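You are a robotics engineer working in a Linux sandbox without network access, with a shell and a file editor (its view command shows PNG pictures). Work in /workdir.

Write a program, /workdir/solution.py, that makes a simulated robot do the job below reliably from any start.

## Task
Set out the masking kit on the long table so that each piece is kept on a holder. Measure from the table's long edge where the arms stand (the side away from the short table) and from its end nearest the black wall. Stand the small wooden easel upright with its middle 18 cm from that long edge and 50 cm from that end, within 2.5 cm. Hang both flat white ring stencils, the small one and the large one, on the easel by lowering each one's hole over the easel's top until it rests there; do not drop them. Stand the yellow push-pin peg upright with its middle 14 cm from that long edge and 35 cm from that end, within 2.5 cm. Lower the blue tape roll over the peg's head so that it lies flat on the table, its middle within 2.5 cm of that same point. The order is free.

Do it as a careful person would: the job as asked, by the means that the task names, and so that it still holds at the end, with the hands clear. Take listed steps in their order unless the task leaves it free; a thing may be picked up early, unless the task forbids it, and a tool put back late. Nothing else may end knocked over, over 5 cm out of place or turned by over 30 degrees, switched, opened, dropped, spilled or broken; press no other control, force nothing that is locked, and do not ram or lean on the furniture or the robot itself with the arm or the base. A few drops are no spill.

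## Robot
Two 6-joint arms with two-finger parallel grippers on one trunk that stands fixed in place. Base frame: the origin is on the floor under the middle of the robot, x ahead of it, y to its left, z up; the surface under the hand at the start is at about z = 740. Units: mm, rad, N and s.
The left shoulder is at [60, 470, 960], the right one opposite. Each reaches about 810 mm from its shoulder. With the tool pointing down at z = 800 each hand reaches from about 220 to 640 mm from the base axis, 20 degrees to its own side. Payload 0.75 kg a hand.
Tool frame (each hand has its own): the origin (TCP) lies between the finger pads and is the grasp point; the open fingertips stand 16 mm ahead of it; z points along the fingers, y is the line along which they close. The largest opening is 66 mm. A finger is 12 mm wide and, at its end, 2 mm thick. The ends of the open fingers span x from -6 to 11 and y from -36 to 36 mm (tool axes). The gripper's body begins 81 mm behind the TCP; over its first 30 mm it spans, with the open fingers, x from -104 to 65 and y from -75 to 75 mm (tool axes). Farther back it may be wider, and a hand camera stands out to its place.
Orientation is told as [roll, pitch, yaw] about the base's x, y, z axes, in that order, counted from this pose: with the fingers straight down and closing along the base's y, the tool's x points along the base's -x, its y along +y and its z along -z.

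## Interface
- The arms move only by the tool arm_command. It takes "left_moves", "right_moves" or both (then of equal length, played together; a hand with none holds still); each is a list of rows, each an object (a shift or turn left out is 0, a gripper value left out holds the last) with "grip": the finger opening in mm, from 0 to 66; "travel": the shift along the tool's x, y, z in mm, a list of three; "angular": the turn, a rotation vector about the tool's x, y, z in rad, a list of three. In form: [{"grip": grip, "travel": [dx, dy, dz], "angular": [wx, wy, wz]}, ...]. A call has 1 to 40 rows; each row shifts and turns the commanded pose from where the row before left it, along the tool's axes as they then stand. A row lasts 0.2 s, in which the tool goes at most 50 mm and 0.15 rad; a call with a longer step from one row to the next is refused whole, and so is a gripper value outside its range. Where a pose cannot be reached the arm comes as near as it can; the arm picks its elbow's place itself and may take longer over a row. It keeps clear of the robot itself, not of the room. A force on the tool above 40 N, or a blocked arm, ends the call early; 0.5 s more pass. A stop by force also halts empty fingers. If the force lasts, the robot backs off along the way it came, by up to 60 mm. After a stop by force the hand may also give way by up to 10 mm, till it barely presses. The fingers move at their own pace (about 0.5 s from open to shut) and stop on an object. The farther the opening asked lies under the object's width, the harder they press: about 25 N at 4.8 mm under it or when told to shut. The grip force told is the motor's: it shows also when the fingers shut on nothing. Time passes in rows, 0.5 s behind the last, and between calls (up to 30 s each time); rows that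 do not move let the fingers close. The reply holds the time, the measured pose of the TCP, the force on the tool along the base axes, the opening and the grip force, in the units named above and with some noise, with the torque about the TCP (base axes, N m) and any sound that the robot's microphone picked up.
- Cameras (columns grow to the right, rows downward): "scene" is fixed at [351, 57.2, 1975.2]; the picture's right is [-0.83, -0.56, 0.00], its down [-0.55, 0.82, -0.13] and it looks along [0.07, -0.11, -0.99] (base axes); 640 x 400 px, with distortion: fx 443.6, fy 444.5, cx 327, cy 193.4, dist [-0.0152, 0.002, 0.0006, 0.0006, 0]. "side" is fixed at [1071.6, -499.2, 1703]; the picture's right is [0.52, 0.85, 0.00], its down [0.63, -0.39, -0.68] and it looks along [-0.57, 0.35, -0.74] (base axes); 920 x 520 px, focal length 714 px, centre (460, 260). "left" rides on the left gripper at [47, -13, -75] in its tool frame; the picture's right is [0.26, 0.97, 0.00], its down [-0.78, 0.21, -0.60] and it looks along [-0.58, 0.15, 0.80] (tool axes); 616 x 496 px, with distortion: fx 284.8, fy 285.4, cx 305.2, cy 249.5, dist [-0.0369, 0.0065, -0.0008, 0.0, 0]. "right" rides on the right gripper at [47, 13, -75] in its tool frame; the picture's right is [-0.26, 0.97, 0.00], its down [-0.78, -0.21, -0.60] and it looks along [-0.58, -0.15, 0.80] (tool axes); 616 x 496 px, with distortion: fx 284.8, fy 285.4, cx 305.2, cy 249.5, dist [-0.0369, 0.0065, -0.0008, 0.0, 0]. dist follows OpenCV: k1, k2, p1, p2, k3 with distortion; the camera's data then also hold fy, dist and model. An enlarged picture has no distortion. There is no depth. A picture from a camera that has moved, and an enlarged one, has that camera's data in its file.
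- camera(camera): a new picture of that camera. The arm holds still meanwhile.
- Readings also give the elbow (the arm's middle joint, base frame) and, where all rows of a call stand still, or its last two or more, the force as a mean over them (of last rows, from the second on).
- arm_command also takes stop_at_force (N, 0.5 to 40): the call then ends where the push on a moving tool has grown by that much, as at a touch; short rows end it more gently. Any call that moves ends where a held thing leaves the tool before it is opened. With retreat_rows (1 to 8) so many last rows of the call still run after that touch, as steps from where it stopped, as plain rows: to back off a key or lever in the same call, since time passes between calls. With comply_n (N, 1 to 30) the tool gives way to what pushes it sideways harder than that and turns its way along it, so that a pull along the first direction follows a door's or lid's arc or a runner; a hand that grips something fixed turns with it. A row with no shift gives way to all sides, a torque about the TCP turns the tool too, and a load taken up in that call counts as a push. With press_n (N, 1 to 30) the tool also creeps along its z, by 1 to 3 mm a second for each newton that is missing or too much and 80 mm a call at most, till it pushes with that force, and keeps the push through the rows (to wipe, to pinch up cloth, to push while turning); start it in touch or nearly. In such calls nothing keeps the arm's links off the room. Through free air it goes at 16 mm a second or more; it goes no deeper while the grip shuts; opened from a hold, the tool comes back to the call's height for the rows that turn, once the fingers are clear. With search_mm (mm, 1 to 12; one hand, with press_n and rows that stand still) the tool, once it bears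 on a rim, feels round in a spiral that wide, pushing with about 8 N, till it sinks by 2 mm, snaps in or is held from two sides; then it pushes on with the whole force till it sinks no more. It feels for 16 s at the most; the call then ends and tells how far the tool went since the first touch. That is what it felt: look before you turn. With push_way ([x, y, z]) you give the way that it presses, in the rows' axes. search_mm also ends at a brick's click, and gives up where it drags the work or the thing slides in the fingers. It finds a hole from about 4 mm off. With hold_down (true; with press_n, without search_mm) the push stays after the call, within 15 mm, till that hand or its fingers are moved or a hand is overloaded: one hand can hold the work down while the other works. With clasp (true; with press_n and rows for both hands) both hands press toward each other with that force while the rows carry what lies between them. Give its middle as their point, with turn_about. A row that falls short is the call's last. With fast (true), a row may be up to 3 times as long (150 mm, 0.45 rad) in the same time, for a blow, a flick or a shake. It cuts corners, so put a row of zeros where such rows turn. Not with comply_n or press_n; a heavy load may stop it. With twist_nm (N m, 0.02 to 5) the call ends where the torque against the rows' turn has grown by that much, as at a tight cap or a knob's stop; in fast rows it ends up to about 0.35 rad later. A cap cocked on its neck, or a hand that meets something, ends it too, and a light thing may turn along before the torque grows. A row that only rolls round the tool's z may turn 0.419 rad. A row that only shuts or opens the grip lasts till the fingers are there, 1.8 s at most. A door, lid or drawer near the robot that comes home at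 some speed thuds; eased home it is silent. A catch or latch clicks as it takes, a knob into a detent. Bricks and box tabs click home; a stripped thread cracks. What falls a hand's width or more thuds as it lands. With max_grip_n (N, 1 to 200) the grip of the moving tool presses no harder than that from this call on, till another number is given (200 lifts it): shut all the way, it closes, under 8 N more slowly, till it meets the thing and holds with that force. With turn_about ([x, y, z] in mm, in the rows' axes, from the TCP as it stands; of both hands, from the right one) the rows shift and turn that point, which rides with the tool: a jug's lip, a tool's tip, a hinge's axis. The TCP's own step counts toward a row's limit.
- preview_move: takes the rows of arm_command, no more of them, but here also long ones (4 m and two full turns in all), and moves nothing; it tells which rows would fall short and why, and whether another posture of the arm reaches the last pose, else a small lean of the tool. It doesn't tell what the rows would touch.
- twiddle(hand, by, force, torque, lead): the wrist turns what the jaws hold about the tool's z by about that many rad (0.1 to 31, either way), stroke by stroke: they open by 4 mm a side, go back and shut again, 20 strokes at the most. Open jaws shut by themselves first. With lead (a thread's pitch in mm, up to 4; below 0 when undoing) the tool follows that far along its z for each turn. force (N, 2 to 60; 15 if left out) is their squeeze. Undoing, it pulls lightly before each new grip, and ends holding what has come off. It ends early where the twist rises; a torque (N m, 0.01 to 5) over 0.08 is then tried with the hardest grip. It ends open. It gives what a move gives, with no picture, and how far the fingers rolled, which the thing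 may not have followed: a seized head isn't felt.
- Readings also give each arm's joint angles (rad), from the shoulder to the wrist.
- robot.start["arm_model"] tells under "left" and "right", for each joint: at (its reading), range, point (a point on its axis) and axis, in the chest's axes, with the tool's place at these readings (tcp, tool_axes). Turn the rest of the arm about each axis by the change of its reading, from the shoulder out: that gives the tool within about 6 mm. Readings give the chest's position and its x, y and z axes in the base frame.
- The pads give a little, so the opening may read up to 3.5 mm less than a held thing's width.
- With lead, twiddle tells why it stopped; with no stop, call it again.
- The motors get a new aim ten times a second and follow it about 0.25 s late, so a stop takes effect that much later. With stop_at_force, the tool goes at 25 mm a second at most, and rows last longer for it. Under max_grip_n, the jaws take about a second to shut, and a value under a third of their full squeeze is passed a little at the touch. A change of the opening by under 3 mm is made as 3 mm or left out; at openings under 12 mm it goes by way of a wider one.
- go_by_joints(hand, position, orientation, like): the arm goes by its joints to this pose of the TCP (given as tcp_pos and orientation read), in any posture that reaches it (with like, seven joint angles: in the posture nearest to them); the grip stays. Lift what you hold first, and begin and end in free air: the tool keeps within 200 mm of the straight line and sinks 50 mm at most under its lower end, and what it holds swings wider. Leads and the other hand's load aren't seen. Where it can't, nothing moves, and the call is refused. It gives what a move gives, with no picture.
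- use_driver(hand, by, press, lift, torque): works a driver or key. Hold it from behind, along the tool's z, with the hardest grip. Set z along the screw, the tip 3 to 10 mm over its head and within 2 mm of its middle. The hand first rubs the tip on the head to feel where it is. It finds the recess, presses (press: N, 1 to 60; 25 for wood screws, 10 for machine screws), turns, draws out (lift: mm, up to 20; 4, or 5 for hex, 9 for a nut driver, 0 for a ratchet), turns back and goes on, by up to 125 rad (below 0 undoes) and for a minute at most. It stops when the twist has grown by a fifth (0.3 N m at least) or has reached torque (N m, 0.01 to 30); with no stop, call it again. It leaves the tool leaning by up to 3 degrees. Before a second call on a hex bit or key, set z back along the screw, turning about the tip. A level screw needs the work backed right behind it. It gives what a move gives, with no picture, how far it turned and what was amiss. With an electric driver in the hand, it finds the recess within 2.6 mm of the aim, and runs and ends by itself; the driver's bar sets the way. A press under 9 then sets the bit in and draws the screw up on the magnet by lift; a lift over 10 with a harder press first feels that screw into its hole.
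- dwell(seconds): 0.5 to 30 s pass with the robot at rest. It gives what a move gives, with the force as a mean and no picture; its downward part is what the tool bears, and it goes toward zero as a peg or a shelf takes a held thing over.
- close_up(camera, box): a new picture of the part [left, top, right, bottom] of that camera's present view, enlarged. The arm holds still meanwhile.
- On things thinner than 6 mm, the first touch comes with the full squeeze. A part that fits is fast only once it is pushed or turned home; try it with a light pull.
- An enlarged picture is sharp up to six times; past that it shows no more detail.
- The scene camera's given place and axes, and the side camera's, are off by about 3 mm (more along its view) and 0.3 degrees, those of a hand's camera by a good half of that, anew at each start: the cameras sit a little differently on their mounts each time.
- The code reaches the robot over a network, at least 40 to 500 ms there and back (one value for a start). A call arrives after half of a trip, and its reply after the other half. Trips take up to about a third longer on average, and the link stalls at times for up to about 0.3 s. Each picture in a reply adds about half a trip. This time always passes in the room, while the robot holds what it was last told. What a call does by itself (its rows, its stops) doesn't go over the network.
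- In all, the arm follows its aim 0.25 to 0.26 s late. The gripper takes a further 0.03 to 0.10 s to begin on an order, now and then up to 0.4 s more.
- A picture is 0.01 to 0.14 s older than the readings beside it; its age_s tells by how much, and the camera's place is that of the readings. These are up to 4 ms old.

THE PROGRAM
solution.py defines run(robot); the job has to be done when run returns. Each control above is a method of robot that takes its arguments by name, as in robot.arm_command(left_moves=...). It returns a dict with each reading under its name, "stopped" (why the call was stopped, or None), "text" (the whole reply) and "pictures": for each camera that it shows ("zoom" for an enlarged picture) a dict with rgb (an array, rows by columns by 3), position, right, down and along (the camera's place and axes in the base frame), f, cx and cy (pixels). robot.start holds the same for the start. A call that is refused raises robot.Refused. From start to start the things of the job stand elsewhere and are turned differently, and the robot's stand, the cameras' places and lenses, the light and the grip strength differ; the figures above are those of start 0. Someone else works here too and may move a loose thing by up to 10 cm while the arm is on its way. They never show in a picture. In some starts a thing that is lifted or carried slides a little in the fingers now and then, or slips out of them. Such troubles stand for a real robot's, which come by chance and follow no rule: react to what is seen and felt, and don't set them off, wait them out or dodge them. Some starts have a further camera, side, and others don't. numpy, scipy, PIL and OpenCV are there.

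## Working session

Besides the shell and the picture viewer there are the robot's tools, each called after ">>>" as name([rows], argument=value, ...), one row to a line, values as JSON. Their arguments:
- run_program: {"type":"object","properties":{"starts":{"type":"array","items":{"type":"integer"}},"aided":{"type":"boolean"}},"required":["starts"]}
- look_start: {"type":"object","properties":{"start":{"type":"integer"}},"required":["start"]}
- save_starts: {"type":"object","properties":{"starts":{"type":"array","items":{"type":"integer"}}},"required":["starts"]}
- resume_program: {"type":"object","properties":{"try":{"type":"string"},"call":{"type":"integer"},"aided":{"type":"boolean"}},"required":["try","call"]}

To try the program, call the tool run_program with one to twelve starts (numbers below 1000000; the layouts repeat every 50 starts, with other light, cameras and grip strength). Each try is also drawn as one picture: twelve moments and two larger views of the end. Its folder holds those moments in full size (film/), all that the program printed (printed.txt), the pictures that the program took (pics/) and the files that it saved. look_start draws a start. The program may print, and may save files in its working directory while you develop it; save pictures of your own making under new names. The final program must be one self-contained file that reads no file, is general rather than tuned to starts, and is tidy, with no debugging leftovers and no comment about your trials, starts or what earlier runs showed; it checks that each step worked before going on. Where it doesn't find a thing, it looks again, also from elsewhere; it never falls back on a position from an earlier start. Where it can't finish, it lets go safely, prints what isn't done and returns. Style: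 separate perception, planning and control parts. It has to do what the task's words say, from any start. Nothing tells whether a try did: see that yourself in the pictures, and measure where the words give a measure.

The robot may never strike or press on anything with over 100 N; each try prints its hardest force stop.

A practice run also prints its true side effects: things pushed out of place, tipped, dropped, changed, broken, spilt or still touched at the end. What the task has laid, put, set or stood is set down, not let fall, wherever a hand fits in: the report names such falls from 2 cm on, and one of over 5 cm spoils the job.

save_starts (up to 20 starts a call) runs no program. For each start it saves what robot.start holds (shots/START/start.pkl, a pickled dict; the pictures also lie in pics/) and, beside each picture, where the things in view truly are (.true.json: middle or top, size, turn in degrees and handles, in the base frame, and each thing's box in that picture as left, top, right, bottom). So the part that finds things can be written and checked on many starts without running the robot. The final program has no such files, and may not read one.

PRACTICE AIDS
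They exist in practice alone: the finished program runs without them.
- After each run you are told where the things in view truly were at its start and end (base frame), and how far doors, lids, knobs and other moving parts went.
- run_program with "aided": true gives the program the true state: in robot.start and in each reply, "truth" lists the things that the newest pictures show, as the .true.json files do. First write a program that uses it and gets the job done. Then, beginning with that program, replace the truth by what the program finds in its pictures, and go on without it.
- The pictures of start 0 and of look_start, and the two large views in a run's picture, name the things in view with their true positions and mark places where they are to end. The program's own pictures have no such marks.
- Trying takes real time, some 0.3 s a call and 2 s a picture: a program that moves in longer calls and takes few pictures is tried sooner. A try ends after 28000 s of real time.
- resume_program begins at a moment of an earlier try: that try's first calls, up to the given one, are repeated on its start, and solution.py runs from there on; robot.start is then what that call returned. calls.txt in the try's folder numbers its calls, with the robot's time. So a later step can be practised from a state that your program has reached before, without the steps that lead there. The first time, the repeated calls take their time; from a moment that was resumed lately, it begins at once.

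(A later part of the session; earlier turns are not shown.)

```bash
cd /workdir; cat src/20_view.py src/30_things.py
```

```text
# ======================================================================================
# Perception: pictures, the table and the hands' true poses
# ======================================================================================

class View:
    """A picture with its camera; `place` is the camera's pose in the map."""

    def __init__(self, picture):
        self.rgb = np.asarray(picture["rgb"], np.float32)
        self.focal = np.array([picture["f"], picture.get("fy", picture["f"])])
        self.centre = np.array([picture["cx"], picture["cy"]]) - 0.5
        self.dist = np.array(picture.get("dist", np.zeros(5)), float)
        axes = np.array([picture["right"], picture["down"], picture["along"]]).T
        self.place = pose(Rotation.from_matrix(axes).as_matrix(), picture["position"])
        self.clear = np.pad(np.ones(np.subtract(self.rgb.shape[:2], 4), np.float32), 2)
        self.channels = {}

    @property
    def eye(self):
        return self.place[:3, 3]

    def project(self, points):
        local = (points - self.eye) @ self.place[:3, :3]
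        x, y = np.moveaxis(local[..., :2] / np.maximum(local[..., 2:], 1.0), -1, 0)
        k1, k2, p1, p2, _ = self.dist
        r2 = np.minimum(x * x + y * y, 4)
        stretch = 1 + r2 * (k1 + r2 * k2)
        u = x * stretch + 2 * p1 * x * y + p2 * (r2 + 2 * x * x)
        v = y * stretch + 2 * p2 * x * y + p1 * (r2 + 2 * y * y)
        return np.clip(np.stack([u, v], -1) * self.focal + self.centre, -3000, 3000)

    def pixel_size(self, points):
        """How many mm a pixel covers at these points."""
        return np.maximum((points - self.eye) @ self.place[:3, 2], 1.0) / self.focal[0]

    def hide(self, points, margin):
        """Marks the part of the picture that a convex body covers, and `margin` mm around it."""
        hull = cv2.convexHull(self.project(points).round().astype(np.int32))
        width = 2 * margin / max(np.median(self.pixel_size(points)), 0.2)
        cv2.fillConvexPoly(self.clear, hull, 0)
        cv2.polylines(self.clear, [hull], True, 0, int(width) + 1)

    def without(self, things):
        """The same view with the given things (shape: pose) hidden."""
        view = copy.copy(self)
        view.clear = self.clear.copy()
        for shape, frame in things.items():
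            for centres, radius in shape.pieces:
                view.hide(carry(frame, centres), radius + 1.5)
        return view

    def channel(self, colour):
        """A log picture in which things of that colour stand out, whatever the exposure."""
        if colour not in self.channels:
            r, g, b = np.moveaxis(np.log(cv2.GaussianBlur(self.rgb, (0, 0), 0.7) + 12), -1, 0)
            self.channels[colour] = {
                "bright": (r + g + b) / 3, "warm": np.minimum(r - b, 0.9), "blue": b - r,
                "yellow": np.clip(np.minimum(r, g) - b, 0.4, 1.0)}[colour]
        return self.channels[colour]


def sample(image, pixels):
    """Interpolated values of an image at pixel places (n, m, 2); 0 outside of it."""
    pixels = np.asarray(pixels, np.float32)
    return cv2.remap(image, pixels[..., 0], pixels[..., 1], cv2.INTER_LINEAR, borderValue=0)


def masked_blur(image, mask, sigma):
    weight = cv2.GaussianBlur(mask, (0, 0), sigma)
    return cv2.GaussianBlur(image * mask, (0, 0), sigma) / np.maximum(weight, 1e-3)


def peak_offset(before, at, after):
    """Where the parabola through three values has its top, counted from the middle one."""
    return np.clip(0.5 * (after - before) / np.maximum(2 * at - before - after, 1e-9), -0.5, 0.5)


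class TableMap:
    """The table top's fine pattern, seen from straight above."""

    CELL, PATCH = 1.5, 14
    AREA = ((120, 960), (-680, 680))

    def __init__(self, views):
        x, y = np.meshgrid(*(np.arange(*span, self.CELL) for span in self.AREA), indexing="ij")
        self.points = np.stack([x, y, np.full_like(x, TABLE_Z)], -1)
        layers = [self.flatten(view) for view in views]
        weights = [np.minimum(cv2.distanceTransform(seen.astype(np.uint8), cv2.DIST_L1, 3), 20)
                   for _, seen in layers]
        self.pattern = (sum(layer[0] * weight for layer, weight in zip(layers, weights))
                        / np.maximum(sum(weights), 1e-3))
        self.seen = sum(weights) > 0

    def flatten(self, view):
        """A view's pattern laid on the table's plane, and where it is to be trusted."""
        pixels = view.project(self.points)
        drop = view.eye[2] - TABLE_Z
        seen = ((sample(view.clear, pixels) > 0.99)
                & (np.linalg.norm(self.points - view.eye, axis=-1) < 3 * drop))
        grey, mask = sample(view.channel("bright"), pixels), seen.astype(np.float32)
        return (masked_blur(grey, mask, 0.9) - masked_blur(grey, mask, 6)) * mask, seen

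    def match(self, view, reach):
        """Rays of a view (camera axes) and the map points that they show, looked for within
        `reach` mm of where the view's place puts them."""
        pattern, seen = self.flatten(view)
        half, far = self.PATCH, self.PATCH + int(reach / self.CELL)
        whole = cv2.blur((seen & self.seen).astype(np.float32), (2 * half + 1,) * 2) > 0.95
        detail = cv2.cornerMinEigenVal(pattern, 2 * half - 7, 3) * whole
        detail[:far], detail[-far - 1:], detail[:, :far], detail[:, -far - 1:] = 0, 0, 0, 0
        corners = (detail == cv2.dilate(detail, np.ones((13, 13)))) & (detail > 2e-6)
        assumed, found = [], []
        for i, j in np.argwhere(corners)[np.argsort(-detail[corners])[:150]]:
            fit = cv2.matchTemplate(self.pattern[i - far:i + far + 1, j - far:j + far + 1],
                                    pattern[i - half:i + half + 1, j - half:j + half + 1],
                                    cv2.TM_CCOEFF_NORMED)
            a, b = np.unravel_index(fit.argmax(), fit.shape)
            if fit[a, b] > 0.6 and 0 < min(a, b) and max(a, b) < len(fit) - 1:
                moved = np.array([a + peak_offset(*fit[a - 1:a + 2, b]),
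                                  b + peak_offset(*fit[a, b - 1:b + 2])]) - (far - half)
                assumed.append(self.points[i, j])
                found.append(self.points[i, j, :2] + self.CELL * moved)
        if len(found) >= 12:
            assumed, found = np.array(assumed), np.array(found)
            _, agree = cv2.findHomography(assumed[:, :2].copy(), found, cv2.RANSAC,
                                          1.5 + reach / 25)
            if agree is not None and agree.sum() >= 12:
                agree = agree.ravel() > 0
                return (assumed[agree] - view.eye) @ view.place[:3, :3], found[agree]
        return None

    def find_corner(self, hand_views):
        """The table's corner as a frame: x runs away from the long edge, y away from the end.
        Lines on the floor shift from view to view, so each edge is the outermost straight
        line that the map and the hands' views show at the same place."""
        layers = [self.flatten(view) for view in hand_views]
        shown = []
        for axis in (0, 1):
            in_map = edge_cells(self.pattern, self.seen, axis)
            looks = sum(seen & self.seen for _, seen in layers)
            agree = sum(edge_cells(pattern, seen, axis) & in_map for pattern, seen in layers)
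            shown.append(((agree / np.maximum(looks, 1)).astype(np.float32),
                          (looks > 0).astype(np.float32)))

        def profile(axis, yaw, across, along):
            grid = np.stack(np.meshgrid(across, along, [0], indexing="ij"), -1)[:, :, 0]
            spots = (grid if axis == 0 else grid[..., [1, 0, 2]]) @ about(2, yaw).T
            cells = ((spots - self.points[0, 0]) / self.CELL)[..., 1::-1]
            agree, looked = (sample(image, cells).sum(1) for image in shown[axis])
            return agree / np.maximum(looked, 0.3 * len(along))

        def outermost(across, share):
            first = np.flatnonzero(share > 0.5)
            if not len(first):
                raise Setback("an edge of the table is not to be seen")
            window = slice(max(first[0] - 3, 0), first[0] + 7)
            return np.average(across[window], weights=share[window] ** 2)

        xs, ys = (np.arange(*span, 1.0) for span in self.AREA)
        front = np.arange(-350, 350, 5.0)
        yaw = max(np.arange(-0.12, 0.12, 0.003),
                  key=lambda angle: (np.diff(profile(0, angle, xs, front)) ** 2).sum())
        edge = outermost(xs, profile(0, yaw, xs, front))
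        end = outermost(ys, profile(1, yaw, ys, np.arange(edge + 20, edge + 400, 2.0)))
        return on_table(0, 0, yaw) @ shift(edge, end)


def edge_cells(pattern, seen, axis):
    """Map cells on or beside an edge that lies across the given axis."""
    smooth = cv2.blur(pattern, (9, 1) if axis == 0 else (1, 9))
    slope = np.abs(np.gradient(smooth, axis=axis))
    around = cv2.dilate(slope, np.ones((7, 1) if axis == 0 else (1, 7)))
    crest = (slope > 0.008) & (slope > 0.7 * around)
    return (cv2.dilate(crest.astype(np.uint8), np.ones((3, 3))) > 0) & seen


def landing_errors(place, rays, spots):
    """How far rays from a camera meet the table from the spots where they should."""
    ways = rays @ place[:3, :3].T
    return (place[:2, 3] + ways[:, :2] * (TABLE_Z - place[2, 3]) / ways[:, 2:] - spots).ravel()


def register(table_map, view):
    """Corrects a hand view's place by the table's pattern; gives the last matches, or None."""
    for reach in (60, 12, 5):
        matches = table_map.match(view, reach)
        if matches is None:
            return None
        fit = least_squares(lambda x: landing_errors(view.place @ twist(x), *matches),
                            np.zeros(6), loss="soft_l1", f_scale=0.5, x_scale=[0.01] * 3 + [1] * 3)
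        view.place = view.place @ twist(fit.x)
    return matches if len(matches[0]) >= 20 else None


def calibrate(arms, sightings):
    """Fits the robot's pose in the map, the joints' zero errors and the cameras' mounts to
    sightings (arm, joint readings, matches). Gives each sighting's median error in mm."""
    each = [0.05] * 6 + [0.003] * 3 + [1.8] * 3
    spread = np.array([0.006] * 3 + [10, 10, 4] + each * len(arms))

    def errors(x):
        values = x * spread
        base = on_table(500, 0) @ twist(values[:6]) @ inverse(on_table(500, 0))
        for arm, own in zip(arms, values[6:].reshape(len(arms), -1)):
            arm.kin.base, arm.kin.offsets, arm.kin.mount = base, own[:6], twist(own[6:])
        return [landing_errors(arm.kin.camera(joints), *matches)
                for arm, joints, matches in sightings]

    def residuals(x):
        return np.concatenate([x] + [np.arcsinh(e) * np.sqrt(24 / len(e)) for e in errors(x)])

    fit = least_squares(residuals, np.zeros(len(spread)))
    return [float(np.median(np.abs(e))) for e in errors(fit.x)]


# ======================================================================================
# Perception: the things
# ======================================================================================

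@dataclasses.dataclass
class Sighting:
    frame: np.ndarray   # the thing's pose
    support: float      # share of its visible outline that the pictures bear out
    visible: float      # share of its outline that is in view


# How far a fit may turn (rad) and shift (mm) a thing from the guess, in the thing's axes.
STANDING = (0.01, 0.01, 0.5, 30, 30, 1.5)
LOOSE = (0.3, 0.3, 0.3, 10, 10, 10)
WORK_AREA = ((170, 820), (-580, 520))


def outline_scores(shape, frames, view, stride=1):
    """For each pose, how well the thing's colour ends at its outline (0 to 1)."""
    scores = []
    for some in np.array_split(frames, len(frames) // 500 + 1):
        points, outward = shape.outline(some, view.eye, slice(None, None, stride))
        inner, outer = (view.project(carry(some, points + step * outward)) for step in (-3.2, 3.2))
        image = view.channel(shape.colour)
        clear = sample(view.clear, inner) * sample(view.clear, outer)
        rise = np.clip((sample(image, inner) - sample(image, outer)) / shape.contrast / 2, -1, 1)
        scores.append((rise * clear).sum(1) / np.maximum(clear.sum(1), 0.5 * clear.shape[1]))
    return np.concatenate(scores)


def find_edges(shape, frame, view, reach):
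    """Looks across the outline for the thing's true edge, up to `reach` mm away. Gives the
    points in the thing's frame, their normals and edge pixels, and which are found and visible."""
    points, outward = shape.outline(frame, view.eye)
    world = carry(frame, points)
    pixels, size = view.project(world), view.pixel_size(world)
    normal = unit(view.project(carry(frame, points + shape.tangent)) - pixels)[:, ::-1] * [1, -1]
    normal *= np.sign(((view.project(carry(frame, points + outward)) - pixels) * normal)
                      .sum(-1, keepdims=True))
    pace = np.maximum(0.5, 0.35 / size)
    half = int(np.median(np.maximum(reach / size, 2) / pace)) + 4
    steps = np.arange(-half, half + 1)
    line = pixels[:, None] + (pace[:, None] * steps)[..., None] * normal[:, None]
    values, clear = sample(view.channel(shape.colour), line), sample(view.clear, line) > 0.99
    fall = (values[:, :-6] + values[:, 1:-5] + values[:, 2:-4]
            - values[:, 4:-2] - values[:, 5:-1] - values[:, 6:]) / 3
    fall *= clear[:, :-6] & clear[:, 6:]
    crest = (fall[:, 1:-1] >= fall[:, :-2]) & (fall[:, 1:-1] >= fall[:, 2:])
    merit = np.minimum(fall[:, 1:-1], 4 * shape.contrast) * (1 - 0.6 * np.abs(steps[4:-4]) / half)
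    best, rows = (merit * crest).argmax(1) + 1, np.arange(len(points))
    offset = steps[3:-3][best] + peak_offset(*(fall[rows, best + k] for k in (-1, 0, 1)))
    visible = clear[:, half - 3] & clear[:, half + 3]
    if not shape.is_round:
        visible &= ~shape.covers(frame, view.eye, points + 2.5 * outward)
    found = visible & crest[rows, best - 1] & (fall[rows, best] > 0.6 * shape.contrast)
    return points, normal, pixels + (offset * pace)[:, None] * normal, found, visible


def fit_pose(shape, guess, views, freedom=STANDING, reaches=(6, 4, 3, 2)):
    """Moves a guessed pose until the thing's outline lies on its edges in the pictures."""
    freedom = np.array(freedom) * [1, 1, 1e-3 if shape.is_round else 1, 1, 1, 1]
    change = np.zeros(6)

    def misses(frame, view, points, normal, edge):
        world = carry(frame, points)
        size = view.pixel_size(world)
        return ((view.project(world) - edge) * normal).sum(-1) * size / np.maximum(size, 0.7)

    for reach in reaches:
        edges = []
        for view in views:
            *parts, found, _ = find_edges(shape, guess @ twist(change * freedom), view, reach)
            edges.append((view, *(part[found] for part in parts)))

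        def residuals(x, edges=edges, scale=reach / 3):
            frame = guess @ twist(x * freedom)
            off = np.concatenate([misses(frame, *edge) for edge in edges])
            return np.r_[0.5 * np.sign(off) * scale * np.sqrt(np.log1p((off / scale) ** 2)), x]

        change = least_squares(residuals, change, max_nfev=12).x
    frame, borne, seen = guess @ twist(change * freedom), 0, 0
    for view in views:
        *parts, found, visible = find_edges(shape, frame, view, 2)
        borne += (found & (np.abs(misses(frame, view, *parts)) < 1.6)).sum()
        seen += visible.sum()
    return Sighting(frame, borne / max(seen, 1), seen / len(shape.far) / len(views))


def refind(shape, guess, views, freedom=STANDING, radius=12):
    """Fits a thing's pose after a coarse search within `radius` mm of the guess."""
    steps = np.arange(-radius, radius + 1, 3.0)
    turns = pose(about(2, [0.0] if shape.is_round else np.radians([0, 6, -6, 12, -12])))
    frames = (pose(place=box_corners(steps, steps, [0]))[:, None] @ guess @ turns).reshape(-1, 4, 4)
    scores = sum(outline_scores(shape, frames, view) for view in views)
    scores -= 0.002 * np.linalg.norm(frames[:, :3, 3] - guess[:3, 3], axis=1)
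    return fit_pose(shape, frames[scores.argmax()], views, freedom)


def search_table(shape, view, count=3):
    """The likeliest poses of a thing that stands on the table."""
    pitch = 4.0
    x, y = np.meshgrid(*(np.arange(*span, pitch) for span in WORK_AREA), indexing="ij")
    worth = np.ones(x.shape, bool)
    if shape is EASEL:
        pixels = view.project(np.stack([x, y, np.full_like(x, TABLE_Z + LEDGE[1, 2])], -1))
        tint = cv2.blur(sample(view.channel(shape.colour), pixels), (3, 3))
        patches = cv2.morphologyEx(tint, cv2.MORPH_TOPHAT, np.ones((13, 13)))
        strong = (patches > shape.contrast) & (sample(view.clear, pixels) > 0.99)
        disc = cv2.getStructuringElement(cv2.MORPH_ELLIPSE, (int(2 * shape.radius / pitch) | 1,) * 2)
        worth = cv2.dilate(strong.astype(np.uint8), disc) > 0
    yaws = [0.0] if shape.is_round else np.arange(0, 2 * np.pi, np.pi / 18)
    frames = np.concatenate([on_table(x[worth], y[worth], yaw) for yaw in yaws])
    if not len(frames):
        return []
    frames = frames[np.argsort(-outline_scores(shape, frames, view, 5))[:3000]]
    scores, best = outline_scores(shape, frames, view), []
    while len(best) < count and scores.max() > 0.15:
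        best.append(frames[scores.argmax()])
        alike = ((np.linalg.norm(frames[:, :3, 3] - best[-1][:3, 3], axis=1) < 15)
                 & (frames[:, :3, 0] @ best[-1][:3, 0] > 0.8))
        scores[alike] = 0
    return best
```

```bash
cd /workdir; cat src/35_cameras.py src/40_planning.py
```

```text
class Cameras:
    """Takes pictures and hides the robot's own body in them."""

    def __init__(self, robot, arms):
        self.robot, self.arms = robot, arms
        self.lens = View(robot.start["pictures"]["scene"])
        self.size = np.array(self.lens.rgb.shape[1::-1])

    def masked(self, picture):
        view = View(picture)
        view.hide(carry(self.arms[0].kin.base, STAND), 3)
        for arm in self.arms:
            for part in arm.body():
                view.hide(part, 4)
        return view

    def overview(self):
        return self.masked(self.robot.camera(camera="scene")["pictures"]["scene"])

    def enlarged(self, middle, part):
        """That part of the scene camera's view around a pixel, kept within the view."""
        box = self.size * np.clip(part, 1 / 6, 1)
        corner = np.clip(middle - box / 2, 0, self.size - box)
        reply = self.robot.close_up(camera="scene",
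                                    box=np.r_[corner, corner + box].astype(int).tolist())
        return self.masked(reply["pictures"]["zoom"])

    def quarters(self):
        return [self.enlarged(self.size * corner, 0.54)
                for corner in itertools.product((0, 1), repeat=2)]

    def close_view(self, shape, frame):
        middle = frame[:3, 3] + frame[:3, 2] * shape.height / 3
        span = 2 * (shape.radius + 35) / self.lens.pixel_size(middle)
        return self.enlarged(self.lens.project(middle), span / self.size[1])

    def hand_view(self, arm):
        """The picture of an arm's camera; its `joints` are the arm's at that moment."""
        view = View(self.robot.camera(camera=arm.hand)["pictures"][arm.hand])
        view.joints = arm.kin.solve(view.place @ inverse(arm.kin.seat))
        view.place = arm.kin.camera(view.joints)
        for finger in finger_corners(arm.gap):
            view.hide(carry(arm.kin.tool(view.joints), finger), 1.5)
        return view


# ======================================================================================
# Planning
# ======================================================================================

CARRY_HEIGHT = 25.0     # things travel this low wherever the way is free
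APPROACH = 70.0         # the hand comes and goes this far along its fingers
RELEASE = 9.0           # the fingers open by this much to let go
SPINS = pose(about(2, np.radians(np.arange(0, 360, 15))))


@dataclasses.dataclass
class Hold:
    frame: np.ndarray   # the tool's pose in the thing's frame
    width: float        # what the fingers close on
    opening: float      # their opening on the way there
    cost: float


@dataclasses.dataclass
class Move:
    """A thing and the poses in which it may be let go."""
    shape: Shape
    goals: np.ndarray
    costs: np.ndarray
    entry: float        # the height above the table from which it is lowered
    base: Shape = None  # the thing that it is lowered over


@dataclasses.dataclass
class Plan:
    arm: "Arm"
    hold: Hold
    start: np.ndarray   # the thing's pose, for round things turned to suit the hold


def grasp_pose(point, closing, pointing, pad):
    """The tool pose that has the point `pad` of its own at a point of the thing."""
    turn = np.stack([np.cross(closing, pointing), closing, pointing], -1)
    return pose(turn, point - turn @ pad)


def leaning(closing, degrees):
    """The fingers' direction: as near to straight down as may be, then turned about `closing`."""
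    down = unit(closing * closing[2] - UP)
    return np.cos(np.radians(degrees)) * down + np.sin(np.radians(degrees)) * np.cross(closing, down)


def wall_holds(inner, outer, floor, top, leans):
    """Holds across a ring's wall, with the fingers' lowest corner `floor` above its underside."""
    width = outer - inner
    for lean, closing in itertools.product(leans, ([1.0, 0, 0], [-1.0, 0, 0])):
        closing = np.array(closing)
        frame = grasp_pose(np.zeros(3), closing, leaning(closing, lean), np.zeros(3))
        finger = carry(frame, finger_corners(width)[0])
        finger = np.linspace(finger[:8], np.roll(finger[:8], 4, 0), 20).reshape(-1, 3)
        lowest = finger[:, 2].min()
        along = finger[finger[:, 2] - lowest < top - floor, 1]
        frame = shift(inner + width / 2, -(along.min() + along.max()) / 2, floor - lowest) @ frame
        yield Hold(frame, width, width + 22, abs(lean) / 15)


def peg_holds():
    closing = np.array([0, 1.0, 0])
    for lean in (0, 20, -20, 35, -35, 50, -50):
        frame = grasp_pose([0, 0, 28], closing, leaning(closing, lean), [3.5, 0, 0])
        yield Hold(frame, 22, 50, abs(lean) / 20)


def easel_holds():
    """Holds across the top of the front legs, and on a single leg from outside."""
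    for lean, closing in itertools.product((0, 20, -20, 40, -40), ([1.0, 0, 0], [-1.0, 0, 0])):
        closing = np.array(closing)
        frame = grasp_pose([0, -2.5, 131], closing, leaning(closing, lean), [3.5, 0, 6])
        yield Hold(frame, 30, 58, TOP_COST + abs(lean) / 20)
    for (foot, top), swing, lean, side in itertools.product(
            LEGS, (0, 25, -25), (35, 50, 65), (1, -1)):
        along = unit(top - foot)
        closing = Rotation.from_rotvec(along * np.radians(swing)).apply(unit(np.cross(along, UP)))
        point = foot + along * (90 - foot[2]) / along[2]
        frame = grasp_pose(point, side * closing, leaning(closing, lean), [3.5, 0, 8])
        yield Hold(frame, 2 * LEG_RADIUS, 24, LEG_COST + abs(lean - 45) / 20 + abs(swing) / 25)


TOP_COST, LEG_COST, RING_LEANS = 0, 1, (0, 15, -15, 30, -30)


@functools.cache
def holds_for(shape):
    if shape in RINGS:
        holds = wall_holds(shape.bore, shape.bore + RING_WALL, 0, RING_THICKNESS, RING_LEANS)
    elif shape is TAPE:
        holds = wall_holds(TAPE_BORE, TAPE_RADIUS, 7, TAPE_HEIGHT, (0, 15, -15, 30, -30))
    else:
        holds = peg_holds() if shape is PEG else easel_holds()
    return sorted(holds, key=lambda hold: hold.cost)


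@functools.cache
def gripper_planes(opening):
    return [np.unique(ConvexHull(part).equations.round(4), axis=0).astype(np.float32)
            for part in gripper_corners(opening)]


def gripper_gap(tools, opening, balls):
    """For each tool pose, the least room between the gripper and the balls."""
    middles = carry(tools, np.array([[0, 0, -90.0]])).reshape(-1, 3)
    balls = balls[KDTree(middles).query(balls[:, :3])[0] < 190]
    local = carry(inverse(tools), balls[:, :3]).astype(np.float32)
    gaps = [(local @ planes[:, :3].T + planes[:, 3]).max(-1) - balls[:, 3]
            for planes in gripper_planes(round(opening))]
    return np.min(gaps, axis=(0, -1), initial=40)


def load_gap(frames, load, balls):
    """For each pose of a carried thing, the least room between it and the balls."""
    spans, nearest = KDTree(balls[:, :3]).query(carry(frames, load[:, :3]))
    return (spans - balls[nearest, 3] - load[:, 3]).min(-1)


def height_of(frames, load):
    """How far the lowest point of a thing is above the table."""
    return (carry(frames, load[:, :3])[..., 2] - load[:, 3]).min(-1) - TABLE_Z


def crowding(gap, wanted, least):
    """A cost for having less room than wanted."""
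    return np.where(gap > least, 4 * (np.maximum(wanted - gap, 0) / (wanted - least)) ** 2, np.inf)


def withdrawal(tools):
    """The tool poses between a grasp and the free air behind it."""
    return tools[..., None, :, :] @ pose(place=np.outer([0, 15, 40, APPROACH], -UP))


def rides_on_easel(things, shape):
    return (shape in RINGS and shape in things and EASEL in things
            and apart(things[shape], things[EASEL]) < 22 and things[shape][2, 3] > TABLE_Z + 12)


class Planner:
    """Finds holds, goal poses and routes for one move among the other things."""

    def __init__(self, arms, things, move):
        self.arms, self.move, self.frame = arms, move, things[move.shape]
        carried = [move.shape] + [ring for ring in RINGS
                                  if move.shape is EASEL and rides_on_easel(things, ring)]
        self.load = np.vstack([shape.balls_at(inverse(self.frame) @ things[shape])
                               for shape in carried])
        (_, _, low), (front, side, high) = STAND[0], STAND[-1]
        stand = box_corners([front - 15], np.arange(-side, side, 20), (low + 15, high - 15))
        stand = np.c_[carry(arms[0].kin.base, stand), np.full(len(stand), 15)]
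        self.others = np.vstack([stand] + [shape.balls_at(frame) for shape, frame in things.items()
                                           if shape not in carried])

    def hand_costs(self, arm, tools, opening):
        """The cost of each run of tool poses (runs, poses, 4, 4) in reach and room."""
        postures = arm.kin.joints(tools)
        costs = crowding(arm.kin.slack(postures).min(-1), 0.35, 0.04)
        costs[~(np.abs(np.diff(postures, axis=1)).max((1, 2)) < 1.5)] = np.inf
        free = np.isfinite(costs)
        if free.any():
            body = carry(tools[free], np.vstack(gripper_corners(round(opening))[2:]))
            costs[free] += (crowding(gripper_gap(tools[free], opening, self.others).min(-1), 12, 2)
                            + crowding(body[..., 2].min((1, 2)) - TABLE_Z, 25, 10))
        return costs

    def pick_costs(self, arm, hold, starts):
        tools = starts @ hold.frame
        run = np.concatenate([withdrawal(tools)[:, ::-1], raised(tools, CARRY_HEIGHT)[:, None]], 1)
        own = gripper_gap(withdrawal(hold.frame), hold.opening, self.load).min()
        return self.hand_costs(arm, run, hold.opening) + crowding(own, 6, 2)

    def put_costs(self, arm, hold):
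        goals = self.move.goals
        rise = np.outer(self.move.entry - height_of(goals, self.load), np.linspace(1, 0.1, 7))
        descent = raised(goals[:, None], rise)
        run = np.concatenate([descent @ hold.frame, withdrawal(goals @ hold.frame)], 1)
        return self.move.costs + self.hand_costs(arm, run, hold.width + RELEASE)

    def route(self, arm, hold, start, goal):
        """The thing's poses from `start` to the point from which it is lowered to `goal`."""
        sideways = unit(np.cross(UP, goal[:3, 3] - start[:3, 3]))
        turn = turn_between(start, goal)
        for level, detour, way in itertools.product(
                (CARRY_HEIGHT, 55, EASEL.height + 30), (0, 60, -60, 130, -130), (0, 1)):
            half = twist([*(turn / 2 - way * np.pi * unit(turn)), 0, 0, 0])
            via = pose((start @ half)[:3, :3], (start + goal)[:3, 3] / 2 + detour * sideways)
            path = path_through([start, via, goal])
            to_go = np.linalg.norm(path[:, :2, 3] - goal[:2, 3], axis=1)
            climb = self.move.entry - 1.5 * np.maximum(to_go - self.move.shape.radius - 40, 0)
            path = raised(path, np.maximum(level, climb) - height_of(path, self.load))
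            path = np.concatenate([line_of_poses(start, path[0]), path])
            postures = arm.kin.joints(path @ hold.frame)
            if arm.kin.slack(postures).min() < 0.02 or np.abs(np.diff(postures, axis=0)).max() > 0.6:
                continue
            room = np.minimum(load_gap(path, self.load, self.others),
                              gripper_gap(path @ hold.frame, hold.width, self.others))
            if room.min() > min(12, room[0] - 1, room[-1] - 1):
                return path
        return None

    def delivery(self, arm, hold, start):
        """The best goal for a held thing and the route to it."""
        costs = self.put_costs(arm, hold)
        now = arm.kin.joints(start @ hold.frame)
        costs += 0.3 * np.nan_to_num(np.abs(arm.kin.joints(self.move.goals @ hold.frame) - now).max(-1))
        for index in np.argsort(costs)[:6]:
            if np.isfinite(costs[index]):
                path = self.route(arm, hold, start, self.move.goals[index])
                if path is not None:
                    return self.move.goals[index], path
        return None

    def plan(self):
        """The best arm and hold, or None where the move cannot be made now."""
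        clear = load_gap(self.move.goals, self.load, self.others) > (-4 if self.move.base else 15)
        self.move.costs = np.where(clear, self.move.costs, np.inf)
        starts = self.frame @ SPINS if self.move.shape.is_round else self.frame[None]
        options = []
        for hold, arm in itertools.product(holds_for(self.move.shape), self.arms):
            picks = self.pick_costs(arm, hold, starts)
            if np.isfinite(picks).any():
                puts = self.put_costs(arm, hold)
                end = arm.kin.joints(self.move.goals[puts.argmin()] @ hold.frame)
                travel = np.abs(arm.kin.joints(starts @ hold.frame) - end).max(-1)
                costs = hold.cost + picks + puts.min() + 0.3 * np.nan_to_num(travel)
                options += [(costs[i], Plan(arm, hold, starts[i])) for i in np.argsort(costs)[:3]
                            if np.isfinite(costs[i])]
        for _, plan in sorted(options, key=lambda option: option[0])[:12]:
            if self.delivery(plan.arm, plan.hold, raised(plan.start, CARRY_HEIGHT)):
                return plan
        return None


def ring_seats(ring, balls, axis):
    """For each way of turning and tilting a ring, the lowest pose to which it can be lowered
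    over the balls around an upright axis."""
    turns = np.concatenate([SPINS[:, :3, :3] @ about(1, np.radians(tilt)) for tilt in (0, 8, 16, 24)])
    centres = axis + box_corners(np.arange(-12, 13, 1.5), np.arange(-12, 13, 1.5), [0])[:, :2]
    across = balls[:, :2] - centres[:, None]
    seats = []
    for turn in turns:
        slope = across @ turn[:2, 2] / turn[2, 2]
        radial = np.sqrt((across ** 2).sum(-1) + slope ** 2)
        under = (radial > ring.bore - balls[:, 3]) & (radial < ring.bore + RING_WALL + balls[:, 3])
        heights = np.where(under, balls[:, 2] + slope + 0.7 * balls[:, 3], TABLE_Z).max(-1)
        best = (heights + 0.1 * np.linalg.norm(centres - axis, axis=1)).argmin()
        seats.append(pose(turn, [*centres[best], heights[best]]))
    return np.array(seats)


def hanging_move(ring, things):
    balls = np.vstack([shape.balls_at(frame) for shape, frame in things.items()
                       if shape is EASEL or (shape is not ring and rides_on_easel(things, shape))])
    seats = ring_seats(ring, balls, things[EASEL][:2, 3])
    settling = seats[:, 2, 3] - seats[:, 2, 3].min()
    return Move(ring, seats, settling / 5 + 3 * np.arccos(seats[:, 2, 2]), EASEL.height + 18, EASEL)


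def tape_move(things):
    """The roll goes down a little off the peg's axis, which leaves room for the inner finger."""
    goals = on_table(*things[PEG][:2, 3]) @ SPINS @ shift(5)
    return Move(TAPE, goals, np.zeros(len(goals)), PEG.height + 18, PEG)


def standing_move(shape, spot):
    return Move(shape, spot @ SPINS, np.zeros(len(SPINS)), CARRY_HEIGHT)


class Agenda:
    """Knows the wanted end state and tells what is still to do."""

    TOLERANCE = 15.0

    def __init__(self, corner):
        self.corner = corner
        self.marks = {EASEL: corner @ shift(*EASEL_MARK), PEG: corner @ shift(*PEG_MARK)}

    def is_done(self, things, shape):
        if shape not in things:
            return False
        if shape in RINGS:
            return rides_on_easel(things, shape)
        frame = things[shape]
        if shape is TAPE:
            return (PEG in things and apart(frame, things[PEG]) < TAPE_BORE - PEG.radius + 2
                    and apart(frame, self.marks[PEG]) < self.TOLERANCE + 5)
        return tilt_of(frame) < 0.1 and apart(frame, self.marks[shape]) < self.TOLERANCE

    def undone(self, things):
        return [shape for shape in KIT if not self.is_done(things, shape)]

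    def move_for(self, things, shape):
        if shape in self.marks:
            return standing_move(shape, self.marks[shape])
        return tape_move(things) if shape is TAPE else hanging_move(shape, things)

    def moves(self, things):
        """The moves whose turn has come, in the order in which to try them."""
        undone = self.undone(things)
        needs = {TAPE: [PEG], LARGE_RING: [EASEL], SMALL_RING: [EASEL, LARGE_RING]}
        for shape in undone:
            if shape in things and not set(needs.get(shape, [])) & set(undone):
                yield self.move_for(things, shape)
```

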